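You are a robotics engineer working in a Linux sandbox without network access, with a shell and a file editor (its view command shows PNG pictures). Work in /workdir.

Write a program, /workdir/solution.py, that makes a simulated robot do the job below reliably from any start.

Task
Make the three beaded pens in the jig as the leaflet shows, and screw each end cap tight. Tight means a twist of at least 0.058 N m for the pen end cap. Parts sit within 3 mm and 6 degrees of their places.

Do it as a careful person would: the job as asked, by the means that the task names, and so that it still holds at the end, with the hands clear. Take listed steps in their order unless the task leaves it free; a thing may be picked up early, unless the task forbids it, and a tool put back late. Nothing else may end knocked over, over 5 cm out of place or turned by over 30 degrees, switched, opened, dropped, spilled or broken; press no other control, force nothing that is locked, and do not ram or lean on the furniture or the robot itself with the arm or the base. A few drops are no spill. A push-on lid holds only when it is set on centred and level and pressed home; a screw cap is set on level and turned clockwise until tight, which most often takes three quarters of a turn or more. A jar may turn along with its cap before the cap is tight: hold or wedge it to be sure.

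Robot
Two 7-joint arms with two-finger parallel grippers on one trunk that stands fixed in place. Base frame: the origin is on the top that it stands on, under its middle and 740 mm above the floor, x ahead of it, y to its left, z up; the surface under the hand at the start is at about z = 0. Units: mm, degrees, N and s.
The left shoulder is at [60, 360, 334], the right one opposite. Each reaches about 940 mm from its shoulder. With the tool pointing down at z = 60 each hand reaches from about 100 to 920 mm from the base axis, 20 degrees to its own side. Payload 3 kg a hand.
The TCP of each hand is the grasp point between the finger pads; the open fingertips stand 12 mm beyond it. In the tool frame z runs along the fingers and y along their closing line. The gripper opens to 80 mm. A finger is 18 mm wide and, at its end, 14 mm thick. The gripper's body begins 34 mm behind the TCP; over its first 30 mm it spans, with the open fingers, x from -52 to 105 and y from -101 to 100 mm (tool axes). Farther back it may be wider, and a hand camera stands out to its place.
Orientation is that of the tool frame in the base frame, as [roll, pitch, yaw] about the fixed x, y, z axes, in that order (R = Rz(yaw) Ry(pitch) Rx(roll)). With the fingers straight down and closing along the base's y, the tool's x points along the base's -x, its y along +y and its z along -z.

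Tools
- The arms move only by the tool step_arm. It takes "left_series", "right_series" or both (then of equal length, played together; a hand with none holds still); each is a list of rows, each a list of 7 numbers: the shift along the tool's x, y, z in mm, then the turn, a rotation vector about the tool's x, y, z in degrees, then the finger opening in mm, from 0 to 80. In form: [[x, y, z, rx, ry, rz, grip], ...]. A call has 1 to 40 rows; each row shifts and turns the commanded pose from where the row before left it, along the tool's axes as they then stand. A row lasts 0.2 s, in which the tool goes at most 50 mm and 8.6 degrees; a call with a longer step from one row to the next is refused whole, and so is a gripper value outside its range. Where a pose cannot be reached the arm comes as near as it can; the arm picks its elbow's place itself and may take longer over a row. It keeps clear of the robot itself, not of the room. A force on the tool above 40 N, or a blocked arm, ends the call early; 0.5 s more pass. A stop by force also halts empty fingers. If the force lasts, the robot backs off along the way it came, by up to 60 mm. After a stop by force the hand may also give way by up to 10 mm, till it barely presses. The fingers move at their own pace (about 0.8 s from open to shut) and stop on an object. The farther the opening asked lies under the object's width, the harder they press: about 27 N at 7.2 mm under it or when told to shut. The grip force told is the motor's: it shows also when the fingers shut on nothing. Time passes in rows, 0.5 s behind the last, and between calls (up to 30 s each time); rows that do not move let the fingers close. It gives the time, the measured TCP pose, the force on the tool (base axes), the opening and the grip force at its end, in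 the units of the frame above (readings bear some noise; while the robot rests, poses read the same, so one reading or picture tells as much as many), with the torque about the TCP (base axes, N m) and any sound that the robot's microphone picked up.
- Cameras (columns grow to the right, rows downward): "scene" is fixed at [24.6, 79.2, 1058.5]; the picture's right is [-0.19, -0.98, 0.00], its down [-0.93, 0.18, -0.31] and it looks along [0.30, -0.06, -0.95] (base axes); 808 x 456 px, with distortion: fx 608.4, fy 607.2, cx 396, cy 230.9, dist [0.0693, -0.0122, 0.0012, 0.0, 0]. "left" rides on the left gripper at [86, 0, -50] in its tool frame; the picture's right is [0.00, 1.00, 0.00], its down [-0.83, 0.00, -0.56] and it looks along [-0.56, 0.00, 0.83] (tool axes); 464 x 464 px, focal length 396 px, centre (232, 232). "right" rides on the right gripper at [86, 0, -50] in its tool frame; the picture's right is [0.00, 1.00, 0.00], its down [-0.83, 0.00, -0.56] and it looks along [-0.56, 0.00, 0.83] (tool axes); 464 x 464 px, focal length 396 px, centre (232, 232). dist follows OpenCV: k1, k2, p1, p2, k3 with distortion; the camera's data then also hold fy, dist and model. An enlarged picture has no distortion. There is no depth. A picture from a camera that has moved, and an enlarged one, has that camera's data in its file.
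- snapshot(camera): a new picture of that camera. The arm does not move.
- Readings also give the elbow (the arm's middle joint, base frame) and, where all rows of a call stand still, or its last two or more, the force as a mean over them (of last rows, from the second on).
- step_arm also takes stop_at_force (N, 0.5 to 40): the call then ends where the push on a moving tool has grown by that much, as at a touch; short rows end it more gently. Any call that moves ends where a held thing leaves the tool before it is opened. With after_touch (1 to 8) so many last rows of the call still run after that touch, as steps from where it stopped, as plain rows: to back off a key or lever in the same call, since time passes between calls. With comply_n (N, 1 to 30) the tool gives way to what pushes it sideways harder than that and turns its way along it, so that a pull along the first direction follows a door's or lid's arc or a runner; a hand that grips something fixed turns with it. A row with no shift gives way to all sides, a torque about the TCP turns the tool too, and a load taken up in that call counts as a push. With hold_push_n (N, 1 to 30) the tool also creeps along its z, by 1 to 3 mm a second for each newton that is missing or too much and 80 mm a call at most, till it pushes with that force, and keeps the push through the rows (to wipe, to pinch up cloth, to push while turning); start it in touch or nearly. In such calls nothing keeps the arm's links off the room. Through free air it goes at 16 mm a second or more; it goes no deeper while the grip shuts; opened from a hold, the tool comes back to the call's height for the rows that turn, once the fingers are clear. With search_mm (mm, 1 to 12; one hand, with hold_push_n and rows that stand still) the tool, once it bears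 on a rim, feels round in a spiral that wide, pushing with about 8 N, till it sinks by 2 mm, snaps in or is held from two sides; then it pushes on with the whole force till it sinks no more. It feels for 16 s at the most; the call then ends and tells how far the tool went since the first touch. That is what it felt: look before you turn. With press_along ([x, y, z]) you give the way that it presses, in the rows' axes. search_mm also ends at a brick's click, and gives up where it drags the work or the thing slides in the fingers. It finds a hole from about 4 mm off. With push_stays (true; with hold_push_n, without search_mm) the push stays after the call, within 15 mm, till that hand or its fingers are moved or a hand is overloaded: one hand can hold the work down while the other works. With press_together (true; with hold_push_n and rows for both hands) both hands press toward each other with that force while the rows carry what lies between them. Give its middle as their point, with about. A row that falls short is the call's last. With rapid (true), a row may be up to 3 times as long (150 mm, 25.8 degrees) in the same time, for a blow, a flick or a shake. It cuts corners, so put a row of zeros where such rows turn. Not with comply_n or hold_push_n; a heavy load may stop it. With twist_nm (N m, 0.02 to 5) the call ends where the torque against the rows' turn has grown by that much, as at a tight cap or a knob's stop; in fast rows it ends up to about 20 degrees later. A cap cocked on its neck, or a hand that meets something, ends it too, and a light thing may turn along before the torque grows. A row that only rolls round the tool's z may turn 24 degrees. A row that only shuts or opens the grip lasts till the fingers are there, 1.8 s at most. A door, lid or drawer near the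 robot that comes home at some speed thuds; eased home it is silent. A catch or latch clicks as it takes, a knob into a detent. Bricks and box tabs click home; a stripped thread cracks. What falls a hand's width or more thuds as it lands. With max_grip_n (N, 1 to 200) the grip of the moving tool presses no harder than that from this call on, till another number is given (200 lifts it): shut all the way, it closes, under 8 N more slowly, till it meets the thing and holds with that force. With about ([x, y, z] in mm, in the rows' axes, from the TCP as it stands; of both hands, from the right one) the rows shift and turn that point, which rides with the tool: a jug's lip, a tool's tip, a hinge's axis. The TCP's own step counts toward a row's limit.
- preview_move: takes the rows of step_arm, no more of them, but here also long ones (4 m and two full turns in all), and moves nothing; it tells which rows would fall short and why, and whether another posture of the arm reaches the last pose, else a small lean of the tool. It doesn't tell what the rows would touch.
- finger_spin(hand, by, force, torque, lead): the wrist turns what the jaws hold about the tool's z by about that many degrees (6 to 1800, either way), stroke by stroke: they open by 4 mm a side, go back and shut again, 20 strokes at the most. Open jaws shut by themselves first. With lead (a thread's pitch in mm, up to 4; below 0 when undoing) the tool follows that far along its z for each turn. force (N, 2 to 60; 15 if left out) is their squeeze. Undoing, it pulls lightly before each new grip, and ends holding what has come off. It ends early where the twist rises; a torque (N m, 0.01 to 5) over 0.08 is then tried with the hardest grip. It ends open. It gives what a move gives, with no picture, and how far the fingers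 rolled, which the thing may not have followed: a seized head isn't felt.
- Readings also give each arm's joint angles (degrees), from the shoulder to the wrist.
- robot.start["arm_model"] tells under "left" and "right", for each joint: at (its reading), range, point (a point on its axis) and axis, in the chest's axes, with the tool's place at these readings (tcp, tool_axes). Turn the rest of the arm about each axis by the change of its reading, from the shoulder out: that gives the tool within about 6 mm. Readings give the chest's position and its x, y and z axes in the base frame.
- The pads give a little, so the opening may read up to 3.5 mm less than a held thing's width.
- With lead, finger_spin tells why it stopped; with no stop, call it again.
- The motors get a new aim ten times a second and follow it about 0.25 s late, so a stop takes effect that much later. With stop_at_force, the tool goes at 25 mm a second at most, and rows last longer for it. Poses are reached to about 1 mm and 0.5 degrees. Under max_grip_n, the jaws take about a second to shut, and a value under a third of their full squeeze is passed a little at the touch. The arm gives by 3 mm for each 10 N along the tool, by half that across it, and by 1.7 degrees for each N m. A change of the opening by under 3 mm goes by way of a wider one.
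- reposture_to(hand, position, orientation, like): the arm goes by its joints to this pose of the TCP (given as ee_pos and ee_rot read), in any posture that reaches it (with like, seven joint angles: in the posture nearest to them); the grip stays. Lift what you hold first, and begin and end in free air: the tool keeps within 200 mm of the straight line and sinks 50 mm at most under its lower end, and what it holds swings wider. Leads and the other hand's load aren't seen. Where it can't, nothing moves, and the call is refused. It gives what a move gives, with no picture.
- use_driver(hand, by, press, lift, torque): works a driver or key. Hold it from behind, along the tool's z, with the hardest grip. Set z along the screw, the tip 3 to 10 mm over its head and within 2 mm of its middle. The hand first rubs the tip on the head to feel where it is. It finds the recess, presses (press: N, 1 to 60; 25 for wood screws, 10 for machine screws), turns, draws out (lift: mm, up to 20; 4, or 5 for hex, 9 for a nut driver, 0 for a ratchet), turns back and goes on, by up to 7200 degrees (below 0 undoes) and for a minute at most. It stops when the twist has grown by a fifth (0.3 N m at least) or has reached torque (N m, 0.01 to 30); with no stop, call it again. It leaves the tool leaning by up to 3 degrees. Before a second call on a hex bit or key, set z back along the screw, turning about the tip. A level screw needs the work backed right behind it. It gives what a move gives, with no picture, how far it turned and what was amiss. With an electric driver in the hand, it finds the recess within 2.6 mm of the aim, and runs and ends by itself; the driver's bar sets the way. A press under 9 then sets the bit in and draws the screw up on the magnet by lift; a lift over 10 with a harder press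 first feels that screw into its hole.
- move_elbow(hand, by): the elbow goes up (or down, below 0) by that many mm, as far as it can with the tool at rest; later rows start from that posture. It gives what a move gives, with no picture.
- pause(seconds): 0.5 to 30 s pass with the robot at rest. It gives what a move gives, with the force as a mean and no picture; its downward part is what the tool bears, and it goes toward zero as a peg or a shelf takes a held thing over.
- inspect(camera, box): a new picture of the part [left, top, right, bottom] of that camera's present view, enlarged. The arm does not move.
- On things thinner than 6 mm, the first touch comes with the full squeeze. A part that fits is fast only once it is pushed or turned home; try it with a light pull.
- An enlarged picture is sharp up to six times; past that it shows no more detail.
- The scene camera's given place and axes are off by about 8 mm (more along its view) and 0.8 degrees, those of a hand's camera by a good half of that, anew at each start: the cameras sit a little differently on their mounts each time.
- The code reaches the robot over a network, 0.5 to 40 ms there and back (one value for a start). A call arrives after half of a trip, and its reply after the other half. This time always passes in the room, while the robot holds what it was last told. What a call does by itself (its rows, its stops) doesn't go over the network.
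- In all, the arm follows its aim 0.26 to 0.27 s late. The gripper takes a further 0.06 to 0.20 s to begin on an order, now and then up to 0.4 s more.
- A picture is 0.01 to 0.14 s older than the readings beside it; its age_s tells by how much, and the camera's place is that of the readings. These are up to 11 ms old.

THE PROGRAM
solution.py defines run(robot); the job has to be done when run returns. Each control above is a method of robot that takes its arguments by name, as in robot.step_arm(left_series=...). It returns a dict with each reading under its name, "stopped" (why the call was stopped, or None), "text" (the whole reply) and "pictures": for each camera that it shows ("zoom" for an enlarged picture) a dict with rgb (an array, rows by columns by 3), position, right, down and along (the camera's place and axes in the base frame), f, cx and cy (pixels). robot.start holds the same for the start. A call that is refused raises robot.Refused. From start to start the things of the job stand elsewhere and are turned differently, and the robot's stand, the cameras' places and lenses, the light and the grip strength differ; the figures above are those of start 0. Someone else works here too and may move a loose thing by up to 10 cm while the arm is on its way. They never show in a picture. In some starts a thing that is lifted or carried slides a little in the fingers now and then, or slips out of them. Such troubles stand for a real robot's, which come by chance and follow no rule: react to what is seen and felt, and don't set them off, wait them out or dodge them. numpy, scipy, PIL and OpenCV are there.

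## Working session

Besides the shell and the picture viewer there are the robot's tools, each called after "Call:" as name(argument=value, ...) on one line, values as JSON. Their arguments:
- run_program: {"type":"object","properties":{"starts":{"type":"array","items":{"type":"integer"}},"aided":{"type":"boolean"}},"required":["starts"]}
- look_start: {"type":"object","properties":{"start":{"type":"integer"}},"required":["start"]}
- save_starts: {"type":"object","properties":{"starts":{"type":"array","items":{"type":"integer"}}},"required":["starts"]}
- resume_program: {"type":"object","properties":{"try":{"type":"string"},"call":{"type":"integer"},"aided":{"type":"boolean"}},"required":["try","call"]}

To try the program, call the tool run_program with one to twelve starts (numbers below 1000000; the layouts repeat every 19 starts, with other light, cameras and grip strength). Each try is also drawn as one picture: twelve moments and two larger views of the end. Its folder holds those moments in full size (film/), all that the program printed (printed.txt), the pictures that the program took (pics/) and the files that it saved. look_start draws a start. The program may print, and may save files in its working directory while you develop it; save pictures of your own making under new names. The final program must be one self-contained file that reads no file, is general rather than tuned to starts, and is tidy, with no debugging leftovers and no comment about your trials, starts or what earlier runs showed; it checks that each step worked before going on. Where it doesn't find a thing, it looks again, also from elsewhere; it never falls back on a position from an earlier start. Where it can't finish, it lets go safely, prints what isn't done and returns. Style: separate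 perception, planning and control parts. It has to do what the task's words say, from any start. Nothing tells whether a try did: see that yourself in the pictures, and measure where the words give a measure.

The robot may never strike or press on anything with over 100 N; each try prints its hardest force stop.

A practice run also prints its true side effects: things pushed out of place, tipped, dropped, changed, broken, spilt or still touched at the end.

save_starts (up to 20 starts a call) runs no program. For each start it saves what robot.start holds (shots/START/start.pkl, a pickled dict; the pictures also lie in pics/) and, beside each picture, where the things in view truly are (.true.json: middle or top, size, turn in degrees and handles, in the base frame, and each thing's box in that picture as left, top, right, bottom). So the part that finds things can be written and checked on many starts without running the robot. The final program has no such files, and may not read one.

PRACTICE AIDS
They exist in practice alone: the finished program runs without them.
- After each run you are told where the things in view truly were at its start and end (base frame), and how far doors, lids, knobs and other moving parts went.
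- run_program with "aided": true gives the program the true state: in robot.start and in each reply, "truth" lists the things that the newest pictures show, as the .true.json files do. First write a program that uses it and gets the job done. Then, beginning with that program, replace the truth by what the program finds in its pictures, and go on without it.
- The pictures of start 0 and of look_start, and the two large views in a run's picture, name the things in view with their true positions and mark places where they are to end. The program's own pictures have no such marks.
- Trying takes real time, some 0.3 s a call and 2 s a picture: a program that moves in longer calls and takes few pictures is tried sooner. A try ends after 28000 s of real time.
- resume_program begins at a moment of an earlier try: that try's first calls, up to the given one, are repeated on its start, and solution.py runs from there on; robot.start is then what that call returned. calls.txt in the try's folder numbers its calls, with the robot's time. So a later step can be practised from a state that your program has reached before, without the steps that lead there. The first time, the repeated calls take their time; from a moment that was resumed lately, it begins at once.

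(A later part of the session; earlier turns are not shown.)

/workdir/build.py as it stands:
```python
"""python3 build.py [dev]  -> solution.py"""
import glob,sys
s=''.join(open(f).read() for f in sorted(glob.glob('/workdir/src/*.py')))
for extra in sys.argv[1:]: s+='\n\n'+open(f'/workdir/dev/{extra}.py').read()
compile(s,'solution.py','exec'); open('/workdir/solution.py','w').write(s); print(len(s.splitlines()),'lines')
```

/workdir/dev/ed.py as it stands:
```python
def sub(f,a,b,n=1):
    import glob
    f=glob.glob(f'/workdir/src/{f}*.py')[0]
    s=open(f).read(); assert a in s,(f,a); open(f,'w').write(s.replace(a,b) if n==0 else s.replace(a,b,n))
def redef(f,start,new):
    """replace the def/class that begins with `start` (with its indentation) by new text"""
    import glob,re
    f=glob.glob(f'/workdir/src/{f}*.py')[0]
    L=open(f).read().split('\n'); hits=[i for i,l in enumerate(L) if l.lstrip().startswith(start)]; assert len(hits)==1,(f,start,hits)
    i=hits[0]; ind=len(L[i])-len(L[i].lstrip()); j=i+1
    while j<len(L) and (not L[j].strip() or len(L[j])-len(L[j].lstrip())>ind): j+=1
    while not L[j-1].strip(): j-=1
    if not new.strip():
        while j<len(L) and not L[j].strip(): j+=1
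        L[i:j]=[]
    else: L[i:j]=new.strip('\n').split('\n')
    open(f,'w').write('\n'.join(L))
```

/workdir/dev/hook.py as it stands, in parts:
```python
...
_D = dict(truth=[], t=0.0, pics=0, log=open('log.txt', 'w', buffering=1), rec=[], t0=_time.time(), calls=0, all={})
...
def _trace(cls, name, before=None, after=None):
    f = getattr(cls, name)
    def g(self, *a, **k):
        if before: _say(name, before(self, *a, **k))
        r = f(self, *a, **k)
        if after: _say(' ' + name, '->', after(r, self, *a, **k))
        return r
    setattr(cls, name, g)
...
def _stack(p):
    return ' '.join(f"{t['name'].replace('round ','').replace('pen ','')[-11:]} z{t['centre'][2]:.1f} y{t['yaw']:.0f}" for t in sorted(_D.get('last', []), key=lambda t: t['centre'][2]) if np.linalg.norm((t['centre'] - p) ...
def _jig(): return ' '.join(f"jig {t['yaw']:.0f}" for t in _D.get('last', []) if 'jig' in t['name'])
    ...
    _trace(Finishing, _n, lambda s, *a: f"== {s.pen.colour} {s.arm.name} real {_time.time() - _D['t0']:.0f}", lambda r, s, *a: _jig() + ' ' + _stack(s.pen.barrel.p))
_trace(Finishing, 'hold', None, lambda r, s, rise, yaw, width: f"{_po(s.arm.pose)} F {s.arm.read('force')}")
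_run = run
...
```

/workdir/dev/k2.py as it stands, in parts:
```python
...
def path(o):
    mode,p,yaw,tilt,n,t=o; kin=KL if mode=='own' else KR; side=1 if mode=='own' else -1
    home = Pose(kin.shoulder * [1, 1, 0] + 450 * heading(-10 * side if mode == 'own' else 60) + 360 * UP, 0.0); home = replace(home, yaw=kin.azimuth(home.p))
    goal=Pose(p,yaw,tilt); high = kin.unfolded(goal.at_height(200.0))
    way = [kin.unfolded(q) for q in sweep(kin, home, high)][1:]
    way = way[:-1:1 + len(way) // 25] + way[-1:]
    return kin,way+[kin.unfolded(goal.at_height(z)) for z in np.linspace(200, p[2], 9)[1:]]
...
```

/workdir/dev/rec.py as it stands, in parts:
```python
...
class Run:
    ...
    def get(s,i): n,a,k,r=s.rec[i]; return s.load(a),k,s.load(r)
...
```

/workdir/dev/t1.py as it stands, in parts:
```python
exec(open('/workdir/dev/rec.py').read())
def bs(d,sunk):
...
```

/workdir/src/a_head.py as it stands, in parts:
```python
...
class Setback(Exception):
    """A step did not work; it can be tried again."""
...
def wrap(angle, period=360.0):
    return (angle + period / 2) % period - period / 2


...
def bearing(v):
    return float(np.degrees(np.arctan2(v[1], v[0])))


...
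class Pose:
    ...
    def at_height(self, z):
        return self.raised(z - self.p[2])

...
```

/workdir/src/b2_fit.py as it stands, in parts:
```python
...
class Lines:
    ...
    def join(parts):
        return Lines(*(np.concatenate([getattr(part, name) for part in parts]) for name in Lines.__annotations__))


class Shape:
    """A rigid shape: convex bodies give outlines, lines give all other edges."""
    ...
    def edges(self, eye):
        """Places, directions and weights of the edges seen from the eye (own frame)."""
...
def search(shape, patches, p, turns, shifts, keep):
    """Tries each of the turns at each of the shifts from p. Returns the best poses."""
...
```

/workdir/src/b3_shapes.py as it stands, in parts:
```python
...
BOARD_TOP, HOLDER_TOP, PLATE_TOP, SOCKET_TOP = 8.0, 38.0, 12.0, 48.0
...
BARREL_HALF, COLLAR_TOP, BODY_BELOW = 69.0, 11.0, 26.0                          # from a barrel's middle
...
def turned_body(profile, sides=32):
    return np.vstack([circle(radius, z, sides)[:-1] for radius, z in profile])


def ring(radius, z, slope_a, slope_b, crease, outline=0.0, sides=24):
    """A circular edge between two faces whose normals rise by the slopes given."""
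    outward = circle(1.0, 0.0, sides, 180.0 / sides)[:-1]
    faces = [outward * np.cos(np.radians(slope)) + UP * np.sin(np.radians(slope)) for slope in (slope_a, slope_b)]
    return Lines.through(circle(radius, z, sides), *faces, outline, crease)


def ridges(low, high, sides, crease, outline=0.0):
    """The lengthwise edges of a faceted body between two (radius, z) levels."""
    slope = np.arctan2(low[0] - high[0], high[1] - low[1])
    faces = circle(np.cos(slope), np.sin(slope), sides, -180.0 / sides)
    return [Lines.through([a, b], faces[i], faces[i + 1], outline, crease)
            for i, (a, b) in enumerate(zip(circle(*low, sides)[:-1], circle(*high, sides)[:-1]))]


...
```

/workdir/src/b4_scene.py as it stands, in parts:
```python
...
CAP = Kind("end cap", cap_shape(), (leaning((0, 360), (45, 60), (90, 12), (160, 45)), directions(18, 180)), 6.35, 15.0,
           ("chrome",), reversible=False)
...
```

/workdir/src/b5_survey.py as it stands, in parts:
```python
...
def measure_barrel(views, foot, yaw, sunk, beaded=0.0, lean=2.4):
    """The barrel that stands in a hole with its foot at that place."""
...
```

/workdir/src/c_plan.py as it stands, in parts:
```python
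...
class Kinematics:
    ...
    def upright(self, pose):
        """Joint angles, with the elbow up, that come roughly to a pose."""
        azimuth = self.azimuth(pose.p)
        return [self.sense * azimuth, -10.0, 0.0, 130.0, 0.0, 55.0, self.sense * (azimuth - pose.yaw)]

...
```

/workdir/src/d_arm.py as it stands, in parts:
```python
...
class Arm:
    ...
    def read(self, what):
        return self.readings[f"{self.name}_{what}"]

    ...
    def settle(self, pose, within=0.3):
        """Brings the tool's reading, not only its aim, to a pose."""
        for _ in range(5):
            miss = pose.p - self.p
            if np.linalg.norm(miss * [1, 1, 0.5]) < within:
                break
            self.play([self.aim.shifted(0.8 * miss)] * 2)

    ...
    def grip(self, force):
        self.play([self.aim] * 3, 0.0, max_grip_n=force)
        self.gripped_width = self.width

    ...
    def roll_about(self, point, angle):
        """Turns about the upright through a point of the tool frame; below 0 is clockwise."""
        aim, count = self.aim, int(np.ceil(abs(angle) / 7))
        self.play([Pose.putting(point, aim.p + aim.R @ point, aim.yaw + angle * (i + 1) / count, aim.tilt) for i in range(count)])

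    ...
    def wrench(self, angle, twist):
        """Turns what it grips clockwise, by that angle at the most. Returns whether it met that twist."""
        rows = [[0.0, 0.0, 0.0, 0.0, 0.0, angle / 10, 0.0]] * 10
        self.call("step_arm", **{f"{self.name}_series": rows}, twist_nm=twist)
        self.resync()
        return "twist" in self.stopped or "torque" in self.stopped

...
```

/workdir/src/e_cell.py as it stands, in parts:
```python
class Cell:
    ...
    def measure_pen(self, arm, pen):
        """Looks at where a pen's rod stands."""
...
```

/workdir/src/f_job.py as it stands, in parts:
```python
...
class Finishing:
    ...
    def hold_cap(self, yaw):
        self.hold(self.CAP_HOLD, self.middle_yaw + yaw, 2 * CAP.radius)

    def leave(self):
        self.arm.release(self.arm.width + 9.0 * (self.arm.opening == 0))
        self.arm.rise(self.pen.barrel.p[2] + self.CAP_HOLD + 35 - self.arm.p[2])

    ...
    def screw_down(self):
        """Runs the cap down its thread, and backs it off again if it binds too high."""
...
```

```bash
cd /workdir && sed -n 300,310p runs/033_start113/log.txt | cut -c1-260; echo; for d in runs/033_start* runs/031_start*; do echo "$d: $(grep -B1 ' true_up ->' $d/log.txt | grep measure_barrel | sed -E 's/.*lean ([0-9.]+).*tilt ([0-9.]+).*/\1(\2)/' | tr '\n' ' ')"; done; cat shots/0/pics/000_scene.true.json | head -c 2500
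```

```text
 919  1701  wrench -> True (22.0, 0.072) yaw 154.5 M [-40.  10.  50.] grip 42.3 w 12.0 teal barrel z81.0 y-161 orange bead z100.0 y-153 barrel bead z118.0 y-47 blue bead z136.0 y160 end cap z151.0 y157
 923  1707   STOP right step_arm stopped in row 6 (right hand): the torque grew by the amount asked; the commanded pose is now the measured one {} [366.8  42.4 158.6] F [-0.6, -1.6, 0.6] q [ 21  11  32 136 -10  35 -89]
 923  1707  wrench -> True (22.0, 0.072) yaw 148.5 M [ 0.  0. 80.] grip 41.9 w 11.7 teal barrel z81.0 y-162 orange bead z99.0 y-154 barrel bead z118.0 y-48 blue bead z136.0 y159 end cap z151.0 y155
 924  1708  prove -> jig -89 teal barrel z81.0 y-156 orange bead z99.0 y-148 barrel bead z118.0 y-42 blue bead z136.0 y165 end cap z151.0 y161
 924  1708 true_up == teal right real 2286
 925  1709   STOP right step_arm stopped in row 3 (right hand): the torque grew by the amount asked; the commanded pose is now the measured one {} [366.5  42.4 158.6] F [0.8, 0.3, -0.9] q [ 20  11  32 136 -10  35 -93]
 925  1709  wrench -> True (16.0, 0.02) yaw 153.1 M [ 10. -10.  60.] grip 42.4 w 11.7 teal barrel z81.0 y-157 orange bead z99.0 y-149 barrel bead z118.0 y-43 blue bead z136.0 y164 end cap z151.0 y159
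 934  1718   #171 measure_barrel 0.6s 2v barrel [365.7  40.2  80.8] lean 0.5 yaw -2.5 sup 0.50 tip [365.6  39.6 149.8] <teal barrel err [ 0.7  2.2 -0.2] yaw -149 tilt 2>
 934  1718  true_up -> jig -89 teal barrel z81.0 y-149 orange bead z99.0 y-141 barrel bead z118.0 y-35 blue bead z136.0 y172 end cap z151.0 y168
 934  1718 fit ======== chrome end cap -> black  real 2302 cpu 211
 938  1727   #172 measure_part 3.4s 2v end cap [314.4 -78.   15.5] lean 0.0 yaw 1.8 sup 0.71 hsv [37.13999938964844, 0.17000000178813934, 0.4699999988079071] <end cap err [ 0.4  1.  -0.5] yaw 95 tilt 0>

runs/033_start102: 1.2(0) 0.9(0) 0.2(0) 
runs/033_start103: 0.9(1) 0.5(0) 1.1(1) 
runs/033_start104: 1.6(1) 0.3(0) 0.3(0) 
runs/033_start106: 1.4(2) 1.1(2) 1.2(1) 
runs/033_start109: 1.4(1) 0.5(0) 1.4(1) 
runs/033_start110: 1.8(2) 2.3(1) 0.7(1) 
runs/033_start113: 0.2(0) 0.5(2) 2.7(0) 
runs/033_start124: 1.1(1) 1.0(1) 2.1(1) 
runs/033_start126: 1.2(1) 1.8(2) 1.9(1) 
runs/033_start127: 1.9(2) 0.7(0) 1.6(1) 
runs/033_start130: 0.6(0) 0.8(0) 1.4(1) 
runs/033_start131: 0.2(0) 0.5(0) 0.8(1) 
runs/031_start100: 0.3(0) 0.6(1) 0.3(1) 
runs/031_start101: 1.6(1) 0.4(0) 0.9(0) 
runs/031_start105: 0.6(0) 0.8(1) 0.3(0) 
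runs/031_start107: 0.4(0) 1.9(1) 1.8(1) 
runs/031_start108: 0.7(0) 0.8(0) 
runs/031_start111: 1.6(2) 1.3(1) 1.0(1) 
runs/031_start112: 1.9(1) 1.5(2) 0.3(0) 
runs/031_start95: 1.4(2) 0.5(0) 0.4(0) 
runs/031_start96: 0.3(0) 0.8(1) 1.0(1) 
runs/031_start97: 0.9(0) 1.2(2) 0.8(0) 
runs/031_start98: 1.1(1) 0.8(1) 0.2(1) 
runs/031_start99: 0.5(2) 0.8(1) 0.5(0) 
{"time_s": 0.0, "things": [{"name": "pen beading jig", "centre": [335.0, 10.0, 24.0], "size": [190.0, 85.0, 48.0], "yaw": -90.0, "tilt": 0, "foot_top_z": [0.0, 48.0], "box": [360, 201, 471, 263]}, {"name": "pink pen barrel", "centre": [380.0, -225.0, 77.0], "size": [12.0, 13.0, 138.0], "yaw": -90.0, "tilt": 0, "foot_top_z": [8.0, 146.0], "box": [535, 156, 553, 185]}, {"name": "round green bead", "centre": [211.0, 199.0, 7.0], "size": [17.0, 17.0, 15.0], "yaw": 166.0, "tilt": 0, "foot_top_z": [0.0, 15.0], "box": [318, 311, 328, 321]}, {"name": "daisy bead", "centre": [447.0, 333.0, 11.0], "size": [22.0, 10.0, 22.0], "yaw": -155.0, "tilt": 0, "foot_top_z": [0.0, 22.0], "box": [227, 198, 238, 210]}, {"name": "round pink bead", "centre": [189.0, 296.0, 7.0], "size": [17.0, 17.0, 15.0], "yaw": -101.0, "tilt": 0, "foot_top_z": [0.0, 15.0], "box": [264, 333, 274, 343]}, {"name": "teal pen barrel", "centre": [380.0, -285.0, 77.0], "size": [12.0, 13.0, 138.0], "yaw": -90.0, "tilt": 0, "foot_top_z": [8.0, 146.0], "box": [567, 150, 590, 179]}, {"name": "round orange bead", "centre": [220.0, 130.0, 7.0], "size": [17.0, 17.0, 15.0], "yaw": 119.0, "tilt": 0, "foot_top_z": [0.0, 15.0], "box": [356, 300, 365, 309]}, {"name": "wooden barrel bead", "centre": [195.0, -9.0, 11.0], "size": [18.0, 18.0, 22.0], "yaw": 16.0, "tilt": 0, "foot_top_z": [0.0, 22.0], "box": [436, 298, 446, 309]}, {"name": "round blue bead", "centre": [344.0, 284.0,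 15.0], "size": [17.0, 17.0, 15.0], "yaw": -63.0, "tilt": 0, "foot_top_z": [8.0, 23.0], "box": [260, 246, 270, 256]}, {"name": "black pen barrel", "centre": [380.0, -165.0, 77.0], "size": [12.0, 13.0, 138.0], "yaw": -90.0, "tilt": 0, "foot_top_z": [8.0, 146.0], "box": [502, 162, 517, 190]}, {"name": "round red bead", "centre": [390.0, 422.0, 7.0], "size": [17.0, 17.0, 15.0], "yaw": 56.0, "tilt": 0, "foot_top_z": [0.0, 15.0], "box": [183, 238, 192, 246]}, {"name": "gold lantern bead", "centre": [213.0, 395.0, 11.0], "size": [21.0, 21.0, 22.0], "yaw": -13.0, "tilt": 0, "foot_top_z": [0.0, 22.0], "box": [203, 329, 216, 341]}, {"name": "round purple bead", "centre": [416.0, 111.0, 7.0], "size": [17.0, 17.0, 15.0], "yaw": -123.0, "tilt": 0, "foot_top_z": [0.0, 15.0], "box": [350, 195, 359, 204]}, {"name": "pen end cap", "centre": [260.0, 2.0, 8.0], "size": [13.0, 13.0, 15.0], "yaw": -157.0, "tilt": 0, "foot_top_z": [0.0, 15.0], "box": [424, 266, 432, 274]}, {"name": "pen end cap", "centre": [205.0, -112.0, 8.0], "size": [13.0, 13.0, 15.0], "yaw":
```

```bash
cd /workdir && ls start0/pics shots/0 shots/0/pics; ls pics | head; ls tmp | head -80
```

```text
shots/0:
pics
start.pkl

shots/0/pics:
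000_left.json
000_left.png
000_left.true.json
000_right.json
000_right.png
000_right.true.json
000_scene.json
000_scene.png
000_scene.true.json

start0/pics:
000_left.json
000_left.png
000_right.json
000_right.png
000_scene.json
000_scene.png
a.png
a.txt
b.png
b.txt
ba.pkl
cal.pkl
cand.pkl
cap.png
col.pkl
e.py
e1.py
e31.py
e32.py
e33.py
e34.py
ed1.py
ed2.py
ed3.py
ed4.py
fallen.pkl
fb0.png
fit_cap.pkl
fit_daisy.pkl
fit_lantern.pkl
fit_round.pkl
fit_wooden.pkl
lantern.png
m0.png
m1.png
m2.png
m3.png
ml0.pkl
ml1.pkl
o.txt
o0
o1
o2
o2.txt
parts0.pkl
parts10.pkl
parts11.pkl
parts13.pkl
parts14.pkl
parts16.pkl
parts17.pkl
parts18.pkl
parts2.pkl
parts4.pkl
parts8.pkl
parts9.pkl
t1.py
t10.py
t2.py
t3.py
t4.py
t5.py
t6.py
t7.py
t8.py
t9.py
v.py
wooden.png
wrap1.py
```

```bash
cd /workdir && for s in 102 109 110 124; do echo "=== $s"; grep -n -B6 -A8 SETBACK runs/033_start$s/log.txt | cut -c1-235; done
```

```text
=== 102
43- 126   191   #40 measure_socket 0.1s 1v  [ 292.7 -150.7   48.1] lean 0.0 yaw 0.5 sup 0.73 moved [-0.7  0.4  0.1]
44- 126   191   #41 calibrate_near 0.1s 18 agree True err [-0.82, 5.44, 5.96, 0.63, 0.28, -0.61] off [0.15, -0.17, -0.44]
45- 126   191 make_room ====
46- 130   211   #42 measure_part 1.5s 2v round bead [372.2 -32.3   7.2] lean 0.0 yaw 3.1 sup 0.82 hsv [29.079999923706055, 0.800000011920929, 0.7300000190734863] <orange bead err [ 0.2 -1.3  0.2] yaw -7 tilt 0>
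47- 131   220  approach -> left [372.2 -32.3  14.3] yaw -15 tilt 0 cost 9.6 direct False at [0.  0.  7.1] q [ 40  26  10 135 -13  19  45]
48- 137   225   #43 measure_again 0.0s sup 0.02 moved [-0.   0.3 -0. ] tip [-0.   0.3 -0. ] <orange bead err [-12.8  96.    0.2] yaw -6 tilt 0>
49: 137   225 recover SETBACK <run_path>.Setback: it is no longer where it was seen
50- 139   229  make_room -> cpu 75
51- 139   229 fit ======== pink barrel -> pink  real 571 cpu 75
52- 143   236   #44 measure_barrel 0.7s 2v barrel [ 330.3 -326.2   77.4] lean 0.1 yaw 0.7 sup 0.74 tip [ 330.2 -326.1  146.4] <pink barrel err [ 0.3 -1.2  0.4] yaw -90 tilt 0>
53- 144   241  approach -> left [ 330.2 -326.1  121.4] yaw -90 tilt 0 cost 2.9 direct True at [-0.1 -0.  44. ] q [ 48  48  29  77 -24  61 -10]
54- 150   246   #45 measure_again 0.0s sup 0.71 moved [-0.   0.2 -0. ] tip [-0.   0.7 -0. ] <pink barrel err [ 0.2 -1.   0.4] yaw -90 tilt 0>
55- 162   261   #46 measure_load 0.7s sup 0.63 at [ 0.7 -0.1 43.6] axis [  -1    0 -100] moved [ 0.4 -0.1 -0.7] <pink barrel err [0.8 0.1 1. ] yaw -90 tilt 0>
56- 162   261  pick -> width 2.4 of 3.0 F 22.9
57- 166   271   #47 measure_socket 0.1s 2v  [293.3 -31.   47.6] lean 0.0 yaw 0.1 sup 0.71 moved [-0.1  0.1 -0.4]
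=== 109
195- 600  1044   #122 measure_seat 0.1s round bead 1v  [368.5 -80.2 135.5] lean 0.8 yaw 63.0 sup 0.77 over -0.5 <pink bead err [ 0.5 -0.2 -0.5] yaw -131 tilt 0>
196- 600  1044 fit ======== blue round bead -> teal  real 1431 cpu 172
197- 604  1056   #123 measure_part 0.4s 2v round bead [207.7 344.1   7.1] lean 0.0 yaw -5.3 sup 0.72 hsv [212.8000030517578, 0.6700000166893005, 0.6600000262260437] <blue bead err [0.7 0.1 0.1] yaw 115 tilt 0>
198- 607  1075  approach -> right [207.7 344.1  15.3] yaw 150 tilt -12 cost 5.7 direct True at [ 1.7 -0.   8. ] q [ 43  63  43  84 -36  46 -58]
199- 613  1080   #124 measure_again 0.0s sup 0.70 moved [-0.8  0.3  0.1] tip [-0.8  0.3  0.1] <blue bead err [-0.1  0.5  0.2] yaw 115 tilt 0>
200- 619  1086   STOP right step_arm  {'right hand out of reach, approached as far as the arm can': "row 2 (row 2: the arm would meet the robot's body; short by 4.0 mm and 0.0 degrees)"} [207.4 344.   39.9] F [-0.5, -0.7, -0.3] q [ 43 
201: 619  1086 recover SETBACK <run_path>.Setback: the fingers met something
202- 621  1087   STOP right step_arm  {'right hand out of reach, approached as far as the arm can': "row 1 (row 1: the arm would meet the robot's body; short by 10.0 mm and 0.0 degrees)"} [207.4 344.   39.9] F [-0.1, -0.4, -0.4] q [ 43
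203- 625  1095   #125 measure_part 0.5s 2v round bead [207.8 344.2   7.6] lean 0.0 yaw 3.9 sup 0.71 hsv [211.3000030517578, 0.6399999856948853, 0.6299999952316284] <blue bead err [0.8 0.2 0.6] yaw 115 tilt 0>
204- 626  1101  approach -> right [207.8 344.1  16.3] yaw 135 tilt -24 cost 4.6 direct True at [ 3.4 -0.   8. ] q [ 37  64  44  92 -31  30 -50]
205- 632  1106   #126 measure_again 0.0s sup 0.68 moved [-0.4  0.2  0.1] tip [-0.4  0.2  0.1] <blue bead err [0.3 0.4 0.7] yaw 115 tilt 0>
206- 644  1120   #127 measure_load 0.3s sup 0.75 at [4.  0.1 7.5] axis [-41   0 -91] moved [-0.   0.1 -0.1] <blue bead err [ 0.1 -0.1 -0.1] yaw 103 tilt 1>
207- 644  1120  pick -> width 15.3 of 16.5 F 20.6
208- 648  1129   #128 measure_barrel 0.7s 2v barrel [308.6 -84.6  81.3] lean 0.2 yaw -91.8 sup 0.79 tip [308.6 -84.4 150.3] <teal barrel err [0.6 0.4 0.3] yaw -1 tilt 0>
209- 649  1129   #129 measure_load 0.3s sup 0.76 at [4.  0.  7.4] axis [-41   0 -91] moved [-0.   0.  -0.2] <blue bead err [0.8 0.2 0.4] yaw 41 tilt 24>
=== 110
193- 575   936  enter -> True [-1.4 -0.9  0.1] F [-0.2, -0.1, 0.7]
194- 579   942   #122 measure_seat 0.1s round bead 1v  [342.1  59.1 135.9] lean 0.6 yaw -68.3 sup 0.73 over -0.8 <blue bead err [ 0.1  0.1 -0.1] yaw 10 tilt 1>
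195- 579   942 fit ======== purple round bead -> black  real 1359 cpu 143
196- 584   962   #123 measure_part 1.2s 2v round bead [251.8  90.1   7.2] lean 0.0 yaw 0.1 sup 0.82 hsv [278.0, 0.5299999713897705, 0.8899999856948853] <purple bead err [-0.2  0.1  0.2] yaw -19 tilt 0>
197- 585   971  approach -> right [251.8  90.1  14.3] yaw 45 tilt 0 cost 0.4 direct True at [0.  0.  7.1] q [ 20  34  40 135 -50  28  57]
198- 591   976   #124 measure_again 0.0s sup 0.03 moved [-0.3 -0.1 -0. ] tip [-0.3 -0.1 -0. ] <purple bead err [24.5 63.1  0.2] yaw -19 tilt 0>
199: 591   976 recover SETBACK <run_path>.Setback: it is no longer where it was seen
200- 599  1007   #125 measure_part 3.9s 2v None <purple bead err [24.8 63.1  0.2] yaw -19 tilt 0>
201- 601  1015   #126 measure_part 5.3s 3v None <purple bead err [24.8 63.1  0.2] yaw -19 tilt 0>
202- 601  1015 look_round SEARCH [251.8  90.1   7.2]
203- 619  1033   #127 find_small_parts 6.2s rou0.61(226,26)
204- 624  1060   #128 measure_part 0.9s 2v round bead [226.9  26.6   7.4] lean 0.0 yaw 2.2 sup 0.71 hsv [275.6600036621094, 0.6000000238418579, 0.5699999928474426] <purple bead err [-0.1 -0.4  0.4] yaw -19 tilt 0>
205- 625  1066  approach -> right [226.9  26.6  14.3] yaw 120 tilt 0 cost 0.8 direct True at [0.  0.  6.9] q [ -48  -36  126  144   68   31 -101]
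206- 631  1071   #129 measure_again 0.0s sup 0.76 moved [ 0.  -0.1  0. ] tip [ 0.  -0.1  0. ] <purple bead err [-0.1 -0.5  0.4] yaw -19 tilt 0>
207- 640  1081   #130 measure_load 0.3s sup 0.70 at [0.7 0.3 6.7] axis [   0   -1 -100] moved [-0.   0.3 -0.2] <purple bead err [-0.5 -0.5 -0.4] yaw -19 tilt 1>
=== 124
191- 596  1112 fit ======== blue round bead -> teal  real 1477 cpu 166
192- 602  1136   #119 measure_part 0.4s 2v round bead [150.1 257.3   7.5] lean 10.0 yaw -1.8 sup 0.67 hsv [213.44000244140625, 0.6899999976158142, 0.5400000214576721] <blue bead err [0.1 1.3 0.5] yaw -115 tilt 0>
193- 604  1142   #120 measure_part 0.7s 3v round bead [150.1 257.3   7.5] lean 0.0 yaw -2.6 sup 0.72 hsv [209.24000549316406, 0.6600000262260437, 0.699999988079071] <blue bead err [0.1 1.3 0.5] yaw -115 tilt 0>
194- 604  1142   NOWAY right [180.3 173.6 249.4] yaw 110 tilt -20 -> [150.3 257.3  41.3] yaw 165 tilt -24 [ 23   0  53 136  23  28 -53]
195- 605  1148  approach -> right [150.2 257.2  16.3] yaw 120 tilt -24 cost 6.1 direct True at [ 3.4 -0.   8.1] q [ 50  42  28 121  -4   5 -46]
196- 611  1152   #121 measure_again 0.0s sup 0.02 moved [-0.   0.1  0. ] tip [-0.   0.1  0. ] <black bead err [-74.9 170.4 -12.5] yaw -90 tilt 0>
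197: 611  1152 recover SETBACK <run_path>.Setback: it is no longer where it was seen
198- 617  1165   #122 measure_part 3.2s 2v None <yellow bead err [-194.9   58.3  -12.5] yaw -90 tilt 0>
199- 619  1172   #123 measure_part 4.8s 3v None <black bead err [-74.9 170.3 -12.5] yaw -90 tilt 0>
200- 619  1172 look_round SEARCH [150.1 257.3   7.5]
201- 637  1190   #124 find_small_parts 1.6s rou0.70(206,284)
202- 638  1196   STOP right step_arm  {'right hand out of reach, approached as far as the arm can': 'row 14 (row 14: the arm would meet the other arm; short by 33.0 mm and 0.0 degrees)'} [246.5 284.6 265.4] F [1.4, 0.4, 0.6] q [48 31 2
203- 639  1197   STOP right step_arm  {'right hand out of reach, approached as far as the arm can': 'row 2 (row 2: the arm would meet the other arm; short by 21.0 mm and 0.0 degrees)'} [246.2 283.  265.5] F [0.3, 0.1, -0.2] q [48 31 27
204- 639  1197   NOWAY right [246.2 283.  265.5] yaw 0 tilt 20 -> [243.3 284.2 106. ] yaw 0 tilt 20 [48 31 27 88  5 70 70]
205- 639  1197   NOWAY right [246.2 283.  265.5] yaw 0 tilt 20 -> [241.  271.3 106. ] yaw -20 tilt 20 [48 31 27 88  5 70 70]
```

```bash
cd /workdir && grep -h "measure_seat" runs/033_start*/log.txt | grep "end cap" | sed -E 's/.*end cap ([0-9])v/\1v/' | cut -c1-140 | awk 'NR%2==0' | head -40; for d in runs/033_start*; do tail -1 $d/log.txt; done
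```

```text
1v  [294.3 -30.  149.6] lean 0.9 yaw 1.8 sup 0.67 over -0.6 <end cap err [ 0.3 -0.  -1.4] yaw -16 tilt 0>
1v  [293.4 -91.3 150.4] lean 0.3 yaw -1.8 sup 0.67 over -0.2 <end cap err [ 0.4 -1.3 -0.6] yaw -143 tilt 0>
1v  [ 292.2 -147.5  150.4] lean 1.5 yaw 2.1 sup 0.64 over -0.3 <end cap err [ 0.2 -1.5 -0.6] yaw 160 tilt 2>
1v  [281.9 -93.9 149.6] lean 1.3 yaw -0.6 sup 0.72 over -0.9 <end cap err [ 0.9 -0.9 -1.4] yaw -112 tilt 2>
1v  [272.9 -37.  150.4] lean 0.2 yaw -2.8 sup 0.68 over -0.8 <end cap err [-0.1 -1.  -0.6] yaw 63 tilt 0>
1v  [265.7  21.9 150.8] lean 0.3 yaw 2.3 sup 0.72 over -0.1 <end cap err [ 0.7 -0.1 -0.2] yaw -110 tilt 0>
1v  [271.2 -36.8 149.8] lean 1.6 yaw 2.4 sup 0.65 over -0.6 <end cap err [-1.8  0.2 -1.2] yaw -77 tilt 0>
1v  [219.1  -7.5 150.4] lean 0.6 yaw 0.5 sup 0.72 over -1.2 <end cap err [-0.9  0.5 -0.6] yaw -60 tilt 0>
1v  [166.2  20.9 151.2] lean 0.3 yaw -0.2 sup 0.70 over -0.8 <end cap err [-0.8  0.9  0.2] yaw 12 tilt 0>
1v  [341.9  19.4 149.9] lean 0.7 yaw -0.6 sup 0.66 over -0.5 <end cap err [-1.1 -0.6 -1.1] yaw -174 tilt 0>
1v  [344.1 -45.1 149.8] lean 2.4 yaw 0.3 sup 0.65 over -1.3 <end cap err [ 0.1 -2.1 -1.2] yaw -113 tilt 2>
1v  [ 341.5 -100.2  150.2] lean 0.5 yaw -0.2 sup 0.72 over -1.2 <end cap err [-0.5 -1.2 -0.8] yaw 22 tilt 1>
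1v  [367.8 -79.6 150. ] lean 0.2 yaw -2.1 sup 0.67 over -0.6 <end cap err [-0.2 -0.6 -1. ] yaw 24 tilt 0>
1v  [307.9 -85.3 149.8] lean 0.6 yaw -0.6 sup 0.66 over -0.5 <end cap err [-0.1 -0.3 -1.2] yaw -22 tilt 0>
1v  [249.3 -90.4 150.4] lean 0.4 yaw -0.6 sup 0.70 over -0.9 <end cap err [ 1.3 -0.4 -0.6] yaw -98 tilt 0>
1v  [342.1 121.4 150.1] lean 0.5 yaw 1.4 sup 0.69 over -0.0 <end cap err [ 0.1  0.4 -0.9] yaw -37 tilt 1>
1v  [343.1  59.6 150.6] lean 0.5 yaw 2.7 sup 0.69 over -1.0 <end cap err [ 0.1 -0.4 -0.4] yaw -56 tilt 0>
1v  [342.9   0.3 150.8] lean 0.2 yaw -1.7 sup 0.70 over -0.5 <end cap err [-0.1  0.3 -0.2] yaw 84 tilt 0>
1v  [364.2 100.9 150.9] lean 0.4 yaw 0.8 sup 0.70 over 0.4 <end cap err [ 0.2  0.9 -0.1] yaw -92 tilt 0>
1v  [366.4  41.1 150.9] lean 0.6 yaw 2.3 sup 0.70 over -0.3 <end cap err [ 0.4  1.1 -0.1] yaw 164 tilt 0>
1v  [368.3 -18.8 150.2] lean 0.9 yaw -0.1 sup 0.69 over 0.0 <end cap err [ 0.3  1.2 -0.8] yaw 136 tilt 0>
1v  [ 279.1 -182.8  150. ] lean 1.1 yaw 1.3 sup 0.65 over -0.1 <end cap err [ 0.1  1.2 -1. ] yaw -25 tilt 0>
1v  [ 234.2 -144.8  149.2] lean 1.2 yaw -2.3 sup 0.68 over -0.8 <end cap err [ 0.2  0.2 -1.8] yaw 58 tilt 0>
1v  [ 187.5 -105.2  149.4] lean 0.6 yaw 1.6 sup 0.70 over -1.4 <end cap err [-0.5  0.8 -1.6] yaw -67 tilt 0>
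1v  [180.4  47.8 149.7] lean 0.3 yaw -1.5 sup 0.70 over -1.0 <end cap err [-0.6 -1.2 -1.3] yaw 58 tilt 0>
1v  [240.1  49.2 150.6] lean 0.1 yaw -1.3 sup 0.70 over -1.1 <end cap err [-0.9 -0.8 -0.4] yaw 123 tilt 0>
1v  [304.9  50.9 150.5] lean 1.9 yaw -2.6 sup 0.71 over -1.3 <end cap err [-0.1 -1.1 -0.5] yaw -43 tilt 2>
1v  [343.2 -30.4 150.1] lean 0.6 yaw -0.3 sup 0.67 over -1.2 <end cap err [ 0.2 -0.4 -0.9] yaw 2 tilt 0>
1v  [343.4 -89.7 150.3] lean 0.4 yaw 2.8 sup 0.70 over -0.4 <end cap err [ 0.4  0.3 -0.7] yaw 82 tilt 0>
1v  [ 342.9 -149.4  151. ] lean 0.5 yaw 0.1 sup 0.67 over -0.6 <end cap err [-0.1  0.6 -0. ] yaw -109 tilt 0>
1v  [342.1 -80.6 150.2] lean 0.3 yaw -2.3 sup 0.69 over -0.2 <end cap err [-0.9 -0.6 -0.8] yaw 0 tilt 0>
1v  [ 341.9 -139.6  150. ] lean 0.7 yaw -0.7 sup 0.70 over -1.1 <end cap err [-1.1  0.4 -1. ] yaw -28 tilt 0>
1v  [ 341.8 -200.2  150.2] lean 0.2 yaw 0.3 sup 0.74 over -0.7 <end cap err [-1.2 -0.2 -0.8] yaw 34 tilt 0>
1v  [342.5 -30.3 150. ] lean 0.2 yaw -0.4 sup 0.69 over -0.6 <end cap err [-0.5 -0.3 -1. ] yaw 20 tilt 0>
1v  [342.5 -89.3 149.8] lean 0.6 yaw 0.1 sup 0.72 over -1.6 <end cap err [-0.5  0.7 -1.2] yaw -64 tilt 0>
1v  [ 341.9 -149.7  150.3] lean 0.7 yaw 1.7 sup 0.69 over -0.9 <end cap err [-0.1  0.3 -0.7] yaw 131 tilt 1>
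1029  2066 END real 2730 cpu 270
1009  1922 END real 2500 cpu 205
 977  1880 END real 2521 cpu 208
 966  1772 END real 2389 cpu 208
1027  2063 END real 2628 cpu 244
1036  1938 END real 2653 cpu 230
1057  1981 END real 2680 cpu 227
1196  2454 END real 3057 cpu 320
 991  1864 END real 2439 cpu 211
1047  1986 END real 2613 cpu 221
1182  2299 END real 2950 cpu 317
1004  1991 END real 2590 cpu 229
```

```bash
cd /workdir && cat > tmp/yaws.py <<'EOF'
import re,glob,sys
import numpy as np
def w(a,p): return (a+p/2)%p-p/2
B=[];D=[]
for d in sorted(sum((glob.glob(f'/workdir/runs/{p}') for p in sys.argv[1:]),[])):
    out=[]
    L=open(d+'/log.txt').read().split('\n')
    skew=None;prev=None
    for l in L:
        m=re.search(r' skew -> (\S+)',l)
        if m: skew=m.group(1)[:5]
        if ' wrench -> ' in l: prev=l
        if ' true_up -> ' in l or ' stand_up -> ' in l:
            jig=re.search(r'jig (-?\d+)',l); b=re.search(r'barrel z\S+ y(-?\d+)',l)
            if not jig or not b: out.append('?'); continue
            jig=int(jig.group(1)); b=w(int(b.group(1))-jig,60)
            pb=re.search(r'barrel z\S+ y(-?\d+)',prev); pb=w(int(pb.group(1))-jig,60) if pb else np.nan
            s=f'[end {pb:+.0f} skew {skew}] barrel {b:+.0f}'
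            for n,p in (('daisy bead',180),('antern bead',45)):
                m=re.search(n+r' z\S+ y(-?\d+)',l)
                if m: s+=f' {n[:5]} {w(int(m.group(1))-jig,p):+.0f}'; D.append(w(int(m.group(1))-jig,p))
            B.append(b); out.append(s)
    print(d[-12:],' | '.join(out))
print('barrel',np.mean(B),np.std(B),np.max(np.abs(B)),'bead',np.mean(D),np.std(D),np.max(np.abs(D)))
EOF
python3 tmp/yaws.py '033_*' '031_*'
```

```text
031_start100 [end -8 skew -8.91] barrel +1 daisy +0 | [end -9 skew None] barrel -1 | [end -9 skew -8.52] barrel +0 anter -6
031_start101 [end -10 skew -8.44] barrel -1 daisy -1 | [end -8 skew None] barrel +0 | [end -9 skew -6.96] barrel -1 anter -1
031_start105 [end -9 skew -9.80] barrel +0 daisy -3 | [end -5 skew None] barrel +3 | [end -9 skew -11.3] barrel +0 anter -5
031_start107 [end -8 skew -9.01] barrel +0 daisy -4 | [end -9 skew None] barrel -1 | [end -10 skew -9.25] barrel -1 anter -4
031_start108 [end -8 skew -7.29] barrel -1 daisy +0 | [end -5 skew None] barrel +3
031_start111 [end -9 skew -5.47] barrel -1 daisy -2 | [end -9 skew None] barrel -1 | [end -7 skew 3.165] barrel -3 anter +0
031_start112 [end -9 skew -9.03] barrel +0 daisy -4 | [end -10 skew None] barrel +0 | [end -8 skew 3.771] barrel -3 anter +0
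/031_start95 [end -10 skew -8.35] barrel +0 daisy -1 | [end -10 skew None] barrel +0 | [end -9 skew -11.2] barrel +0 anter -3
/031_start96 [end -9 skew -4.39] barrel -2 daisy +1 | [end -9 skew None] barrel -1 | [end -9 skew -3.68] barrel -3 anter +0
/031_start97 [end -10 skew -5.16] barrel +0 daisy +2 | [end -9 skew None] barrel -1 | [end -8 skew -0.87] barrel -4 anter -3
/031_start98 [end -9 skew -9.57] barrel +0 daisy -3 | [end -9 skew None] barrel +0 | [end -9 skew -8.12] barrel -1 anter +0
/031_start99 [end -9 skew -9.95] barrel +0 daisy -1 | [end -9 skew None] barrel -1 | [end -9 skew -7.00] barrel -1 anter -1
033_start102 [end -9 skew -6.72] barrel +0 daisy +1 | [end -15 skew None] barrel -4 | [end -10 skew 2.204] barrel -6 anter -4
033_start103 [end -9 skew -1.50] barrel -4 daisy -6 | [end -9 skew None] barrel +0 | [end -10 skew -8.15] barrel -1 anter -3
033_start104 [end -10 skew -7.12] barrel -2 daisy -2 | [end -10 skew None] barrel -1 | [end -10 skew -8.64] barrel -1 anter -2
033_start106 [end -9 skew -9.32] barrel +0 daisy -3 | [end -10 skew None] barrel -1 | [end -10 skew -3.27] barrel -3 anter -3
033_start109 [end -9 skew -11.4] barrel +0 daisy -3 | [end -9 skew None] barrel -1 | [end -9 skew -6.12] barrel -2 anter -3
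033_start110 [end -11 skew -8.91] barrel +0 daisy -4 | [end -9 skew None] barrel -1 | [end -9 skew -3.36] barrel -3 anter +0
033_start113 [end -9 skew -9.56] barrel +0 daisy -3 | [end -8 skew None] barrel +0 | [end -9 skew -16.5] barrel +4 anter -4
033_start124 [end -9 skew -9.59] barrel +0 daisy -1 | [end -9 skew None] barrel -1 | [end -9 skew -6.46] barrel -2 anter -3
033_start126 [end -10 skew -7.84] barrel -2 daisy -4 | [end -10 skew None] barrel +0 | [end -9 skew 0.429] barrel -3 anter -3
033_start127 [end -9 skew -8.99] barrel +0 daisy -2 | [end -10 skew None] barrel -1 | [end -8 skew -9.90] barrel +1 anter -2
033_start130 [end -9 skew -5.39] barrel -3 daisy -2 | [end -13 skew None] barrel -5 | [end -10 skew -9.79] barrel +0 anter -3
033_start131 [end -10 skew -12.9] barrel +1 daisy -4 | [end -9 skew None] barrel -1 | [end -10 skew -4.80] barrel -3 anter -3
barrel -0.9295774647887324 1.672679756541242 6.0 bead -2.234042553191489 1.8008599122977724 6.0
```

```bash
cd /workdir && cp -r src src_033 && cat > tmp/ed5.py <<'EOF'
import sys
sys.path.insert(0,'/workdir/dev')
from ed import sub, redef
redef('b3','def barrel_shape(','''
def barrel_shape(sunk=0.0, beaded=0.0, capped=False):
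    """About its middle; a corner points along x. It may stand in a hole that deep, carry
    beads that high and have its cap on."""
    def hides(at, sight):
        rises = np.array([[0.0], [0.15], [0.3], [0.5], [0.75], [1.0]]) * (COLLAR_TOP + beaded - at[:, 2])
        ahead = at + sight * (rises / np.maximum(sight[:, 2], 0.05))[..., None]
        within = np.hypot(ahead[..., 0], ahead[..., 1]) < 9.0
        return (within & (ahead[..., 2] >= COLLAR_TOP) & (rises > 0)).any(0)

    foot, shoulder = (6.35, max(sunk - BARREL_HALF, -55.0)), (6.35, 6.1)
    bodies = [turned_body([(5.77, 6.1), (5.77, 9.7), (4.9, COLLAR_TOP)])]
    lines = [*ridges(foot, shoulder, 6, 0.5, 1.0), ring(*shoulder, 0, 90, 1.0, sides=6), ring(4.9, COLLAR_TOP, 40, 90, 0.7)]
    if capped:
        lines += ridges((6.35, BARREL_HALF - 5), (6.35, BARREL_HALF + 5), 32, 0.0, 3.0)
    else:
        bodies.append(turned_body([(1.5, COLLAR_TOP + 2), (1.5, BARREL_HALF - 1.1), (0.7, BARREL_HALF)], 16))
        lines.append(ring(0.7, BARREL_HALF, 55, 90, 2.0, sides=12))
    if not sunk:
        bodies.append(turned_body([(3.6, -60.5), (0.7, -BARREL_HALF)], 16))
        lines += [ring(*foot, 0, -30, 0.5, 1.5, sides=6), ring(4.0, -60.0, -20, -60, 0.0, 1.5)]
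    return Shape(bodies, lines, hides if beaded else None)
''')
sub('b5','def measure_barrel(views, foot, yaw, sunk, beaded=0.0, lean=2.4):','def measure_barrel(views, foot, yaw, sunk, beaded=0.0, capped=False, lean=2.4):')
sub('b5','barrel_shape(sunk, beaded), foot','barrel_shape(sunk, beaded, capped), foot')
sub('e','SOCKET_TOP - PLATE_TOP, pen.beaded)','SOCKET_TOP - PLATE_TOP, pen.beaded, CAP in pen.stack)')
sub('f','CAP_HOLD, BARREL_PLAY = BARREL_HALF + 8.5, 8.0','CAP_HOLD, BARREL_PLAY = BARREL_HALF + 8.5, 9.5')
redef('f','def true_up(','''
    def centre(self, twist):
        """Turns the gripped pen, brings its cap over the middle of the socket, lets go and looks."""
        arm, barrel = self.arm, self.pen.barrel
        arm.roll_about(np.zeros(3), twist)
        arm.settle(replace(arm.aim, p=barrel.p - (BARREL_HALF - 0.7 * barrel.sunk) * barrel.axis).at_height(arm.p[2]), 0.2)
        self.leave()
        self.cell.measure_pen(arm, self.pen)

    def true_up(self):
        """Turns the gripped pen to the end of its play in the socket and back to the middle, and stands it
        upright. What its bead is then seen to be askew is shared between bead and barrel."""
        self.arm.wrench(16.0, 0.02)
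        self.centre(self.BARREL_PLAY)
        turned = 0.0
        for _ in range(3):
            skew = self.skew()
            twist = 0.0 if skew is None else -(turned + np.clip(skew, -9.0, 9.0)) / 2
            if self.pen.barrel.lean < 0.9 and abs(twist) < 1.8:
                break
            self.hold_cap(wrap(bearing(self.pen.barrel.axis) - 90 - self.middle_yaw, 180.0))
            self.arm.grip(10.0)
            self.centre(twist)
            turned += twist
        if self.pen.barrel.lean > 3.0 or self.pen.barrel.p[2] > PLATE_TOP + BARREL_HALF + 2:
            raise Setback("the pen does not stand straight in its socket")
''')
sub('f','    tight, skew = False, None\n','    tight = False\n')
sub('f','''                finishing.screw_down()
                skew = finishing.skew()
''','''                finishing.screw_down()
''')
sub('f','finishing.true_up(skew)','finishing.true_up()')
EOF
python3 tmp/ed5.py
python3 - <<'EOF'
s=open('/workdir/dev/hook.py').read()
s=s.replace("_trace(Finishing, 'hold'","""def _tops(p):
    T = [t for t in _D.get('last', []) if np.linalg.norm((t['centre'] - p)[:2]) < 9 and 'jig' not in t['name']]
    return ' '.join(f"{np.round(t['centre']).astype(int).tolist()}t{t['tilt']}" for t in sorted(T, key=lambda t: t['centre'][2]))
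_trace(Finishing, 'centre', None, lambda r, s, twist: f"twist {twist:.1f} lean {s.pen.barrel.lean:.2f} dir {bearing(s.pen.barrel.axis):.0f} " + _tops(s.pen.barrel.p) + ' ' + _jig() + ' ' + _stack(s.pen.barrel.p))
_trace(Finishing, 'hold'""")
open('/workdir/dev/hook.py','w').write(s)
EOF
python3 build.py hook && python3 - <<'EOF'
exec(open('/workdir/dev/rec.py').read())
s=barrel_shape(36,52,True)
for e in ([86,0,165.],[60,60,165.]):
    at,al,w=s.edges(np.array(e)); print(len(at), w.sum(), w[at[:,2]>60].sum(), at[at[:,2]>60][::5])
s=barrel_shape(36,52,False); at,al,w=s.edges(np.array([86,0,165.])); print(len(at), w.sum(), w[at[:,2]>60].sum())
EOF
grep -n "ridges" -A6 src/b3_shapes.py | sed -n 1,10p
```

```text
2677 lines
159 102.83087173529233 40.101804381219495 [[ 0.    6.35 64.5 ]
 [ 0.    6.35 69.5 ]
 [-0.   -6.35 64.5 ]
 [-0.   -6.35 69.5 ]]
189 106.40939835067917 39.80501311912836 [[-4.49  4.49 64.5 ]
 [-4.49  4.49 69.5 ]
 [ 4.49 -4.49 64.5 ]
 [ 4.49 -4.49 69.5 ]]
153 80.39658909753919 17.66752174346637
32:def ridges(low, high, sides, crease, outline=0.0):
33-    """The lengthwise edges of a faceted body between two (radius, z) levels."""
34-    slope = np.arctan2(low[0] - high[0], high[1] - low[1])
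35-    faces = circle(np.cos(slope), np.sin(slope), sides, -180.0 / sides)
36-    return [Lines.through([a, b], faces[i], faces[i + 1], outline, crease)
37-            for i, (a, b) in enumerate(zip(circle(*low, sides)[:-1], circle(*high, sides)[:-1]))]
38-
--
56:    lines = ridges((band[0], -band[1]), band, 8, 0.5) + ridges(band, tip, 8, 0.5)
57:    lines += ridges((tip[0], -tip[1]), (band[0], -band[1]), 8, 0.5)
```

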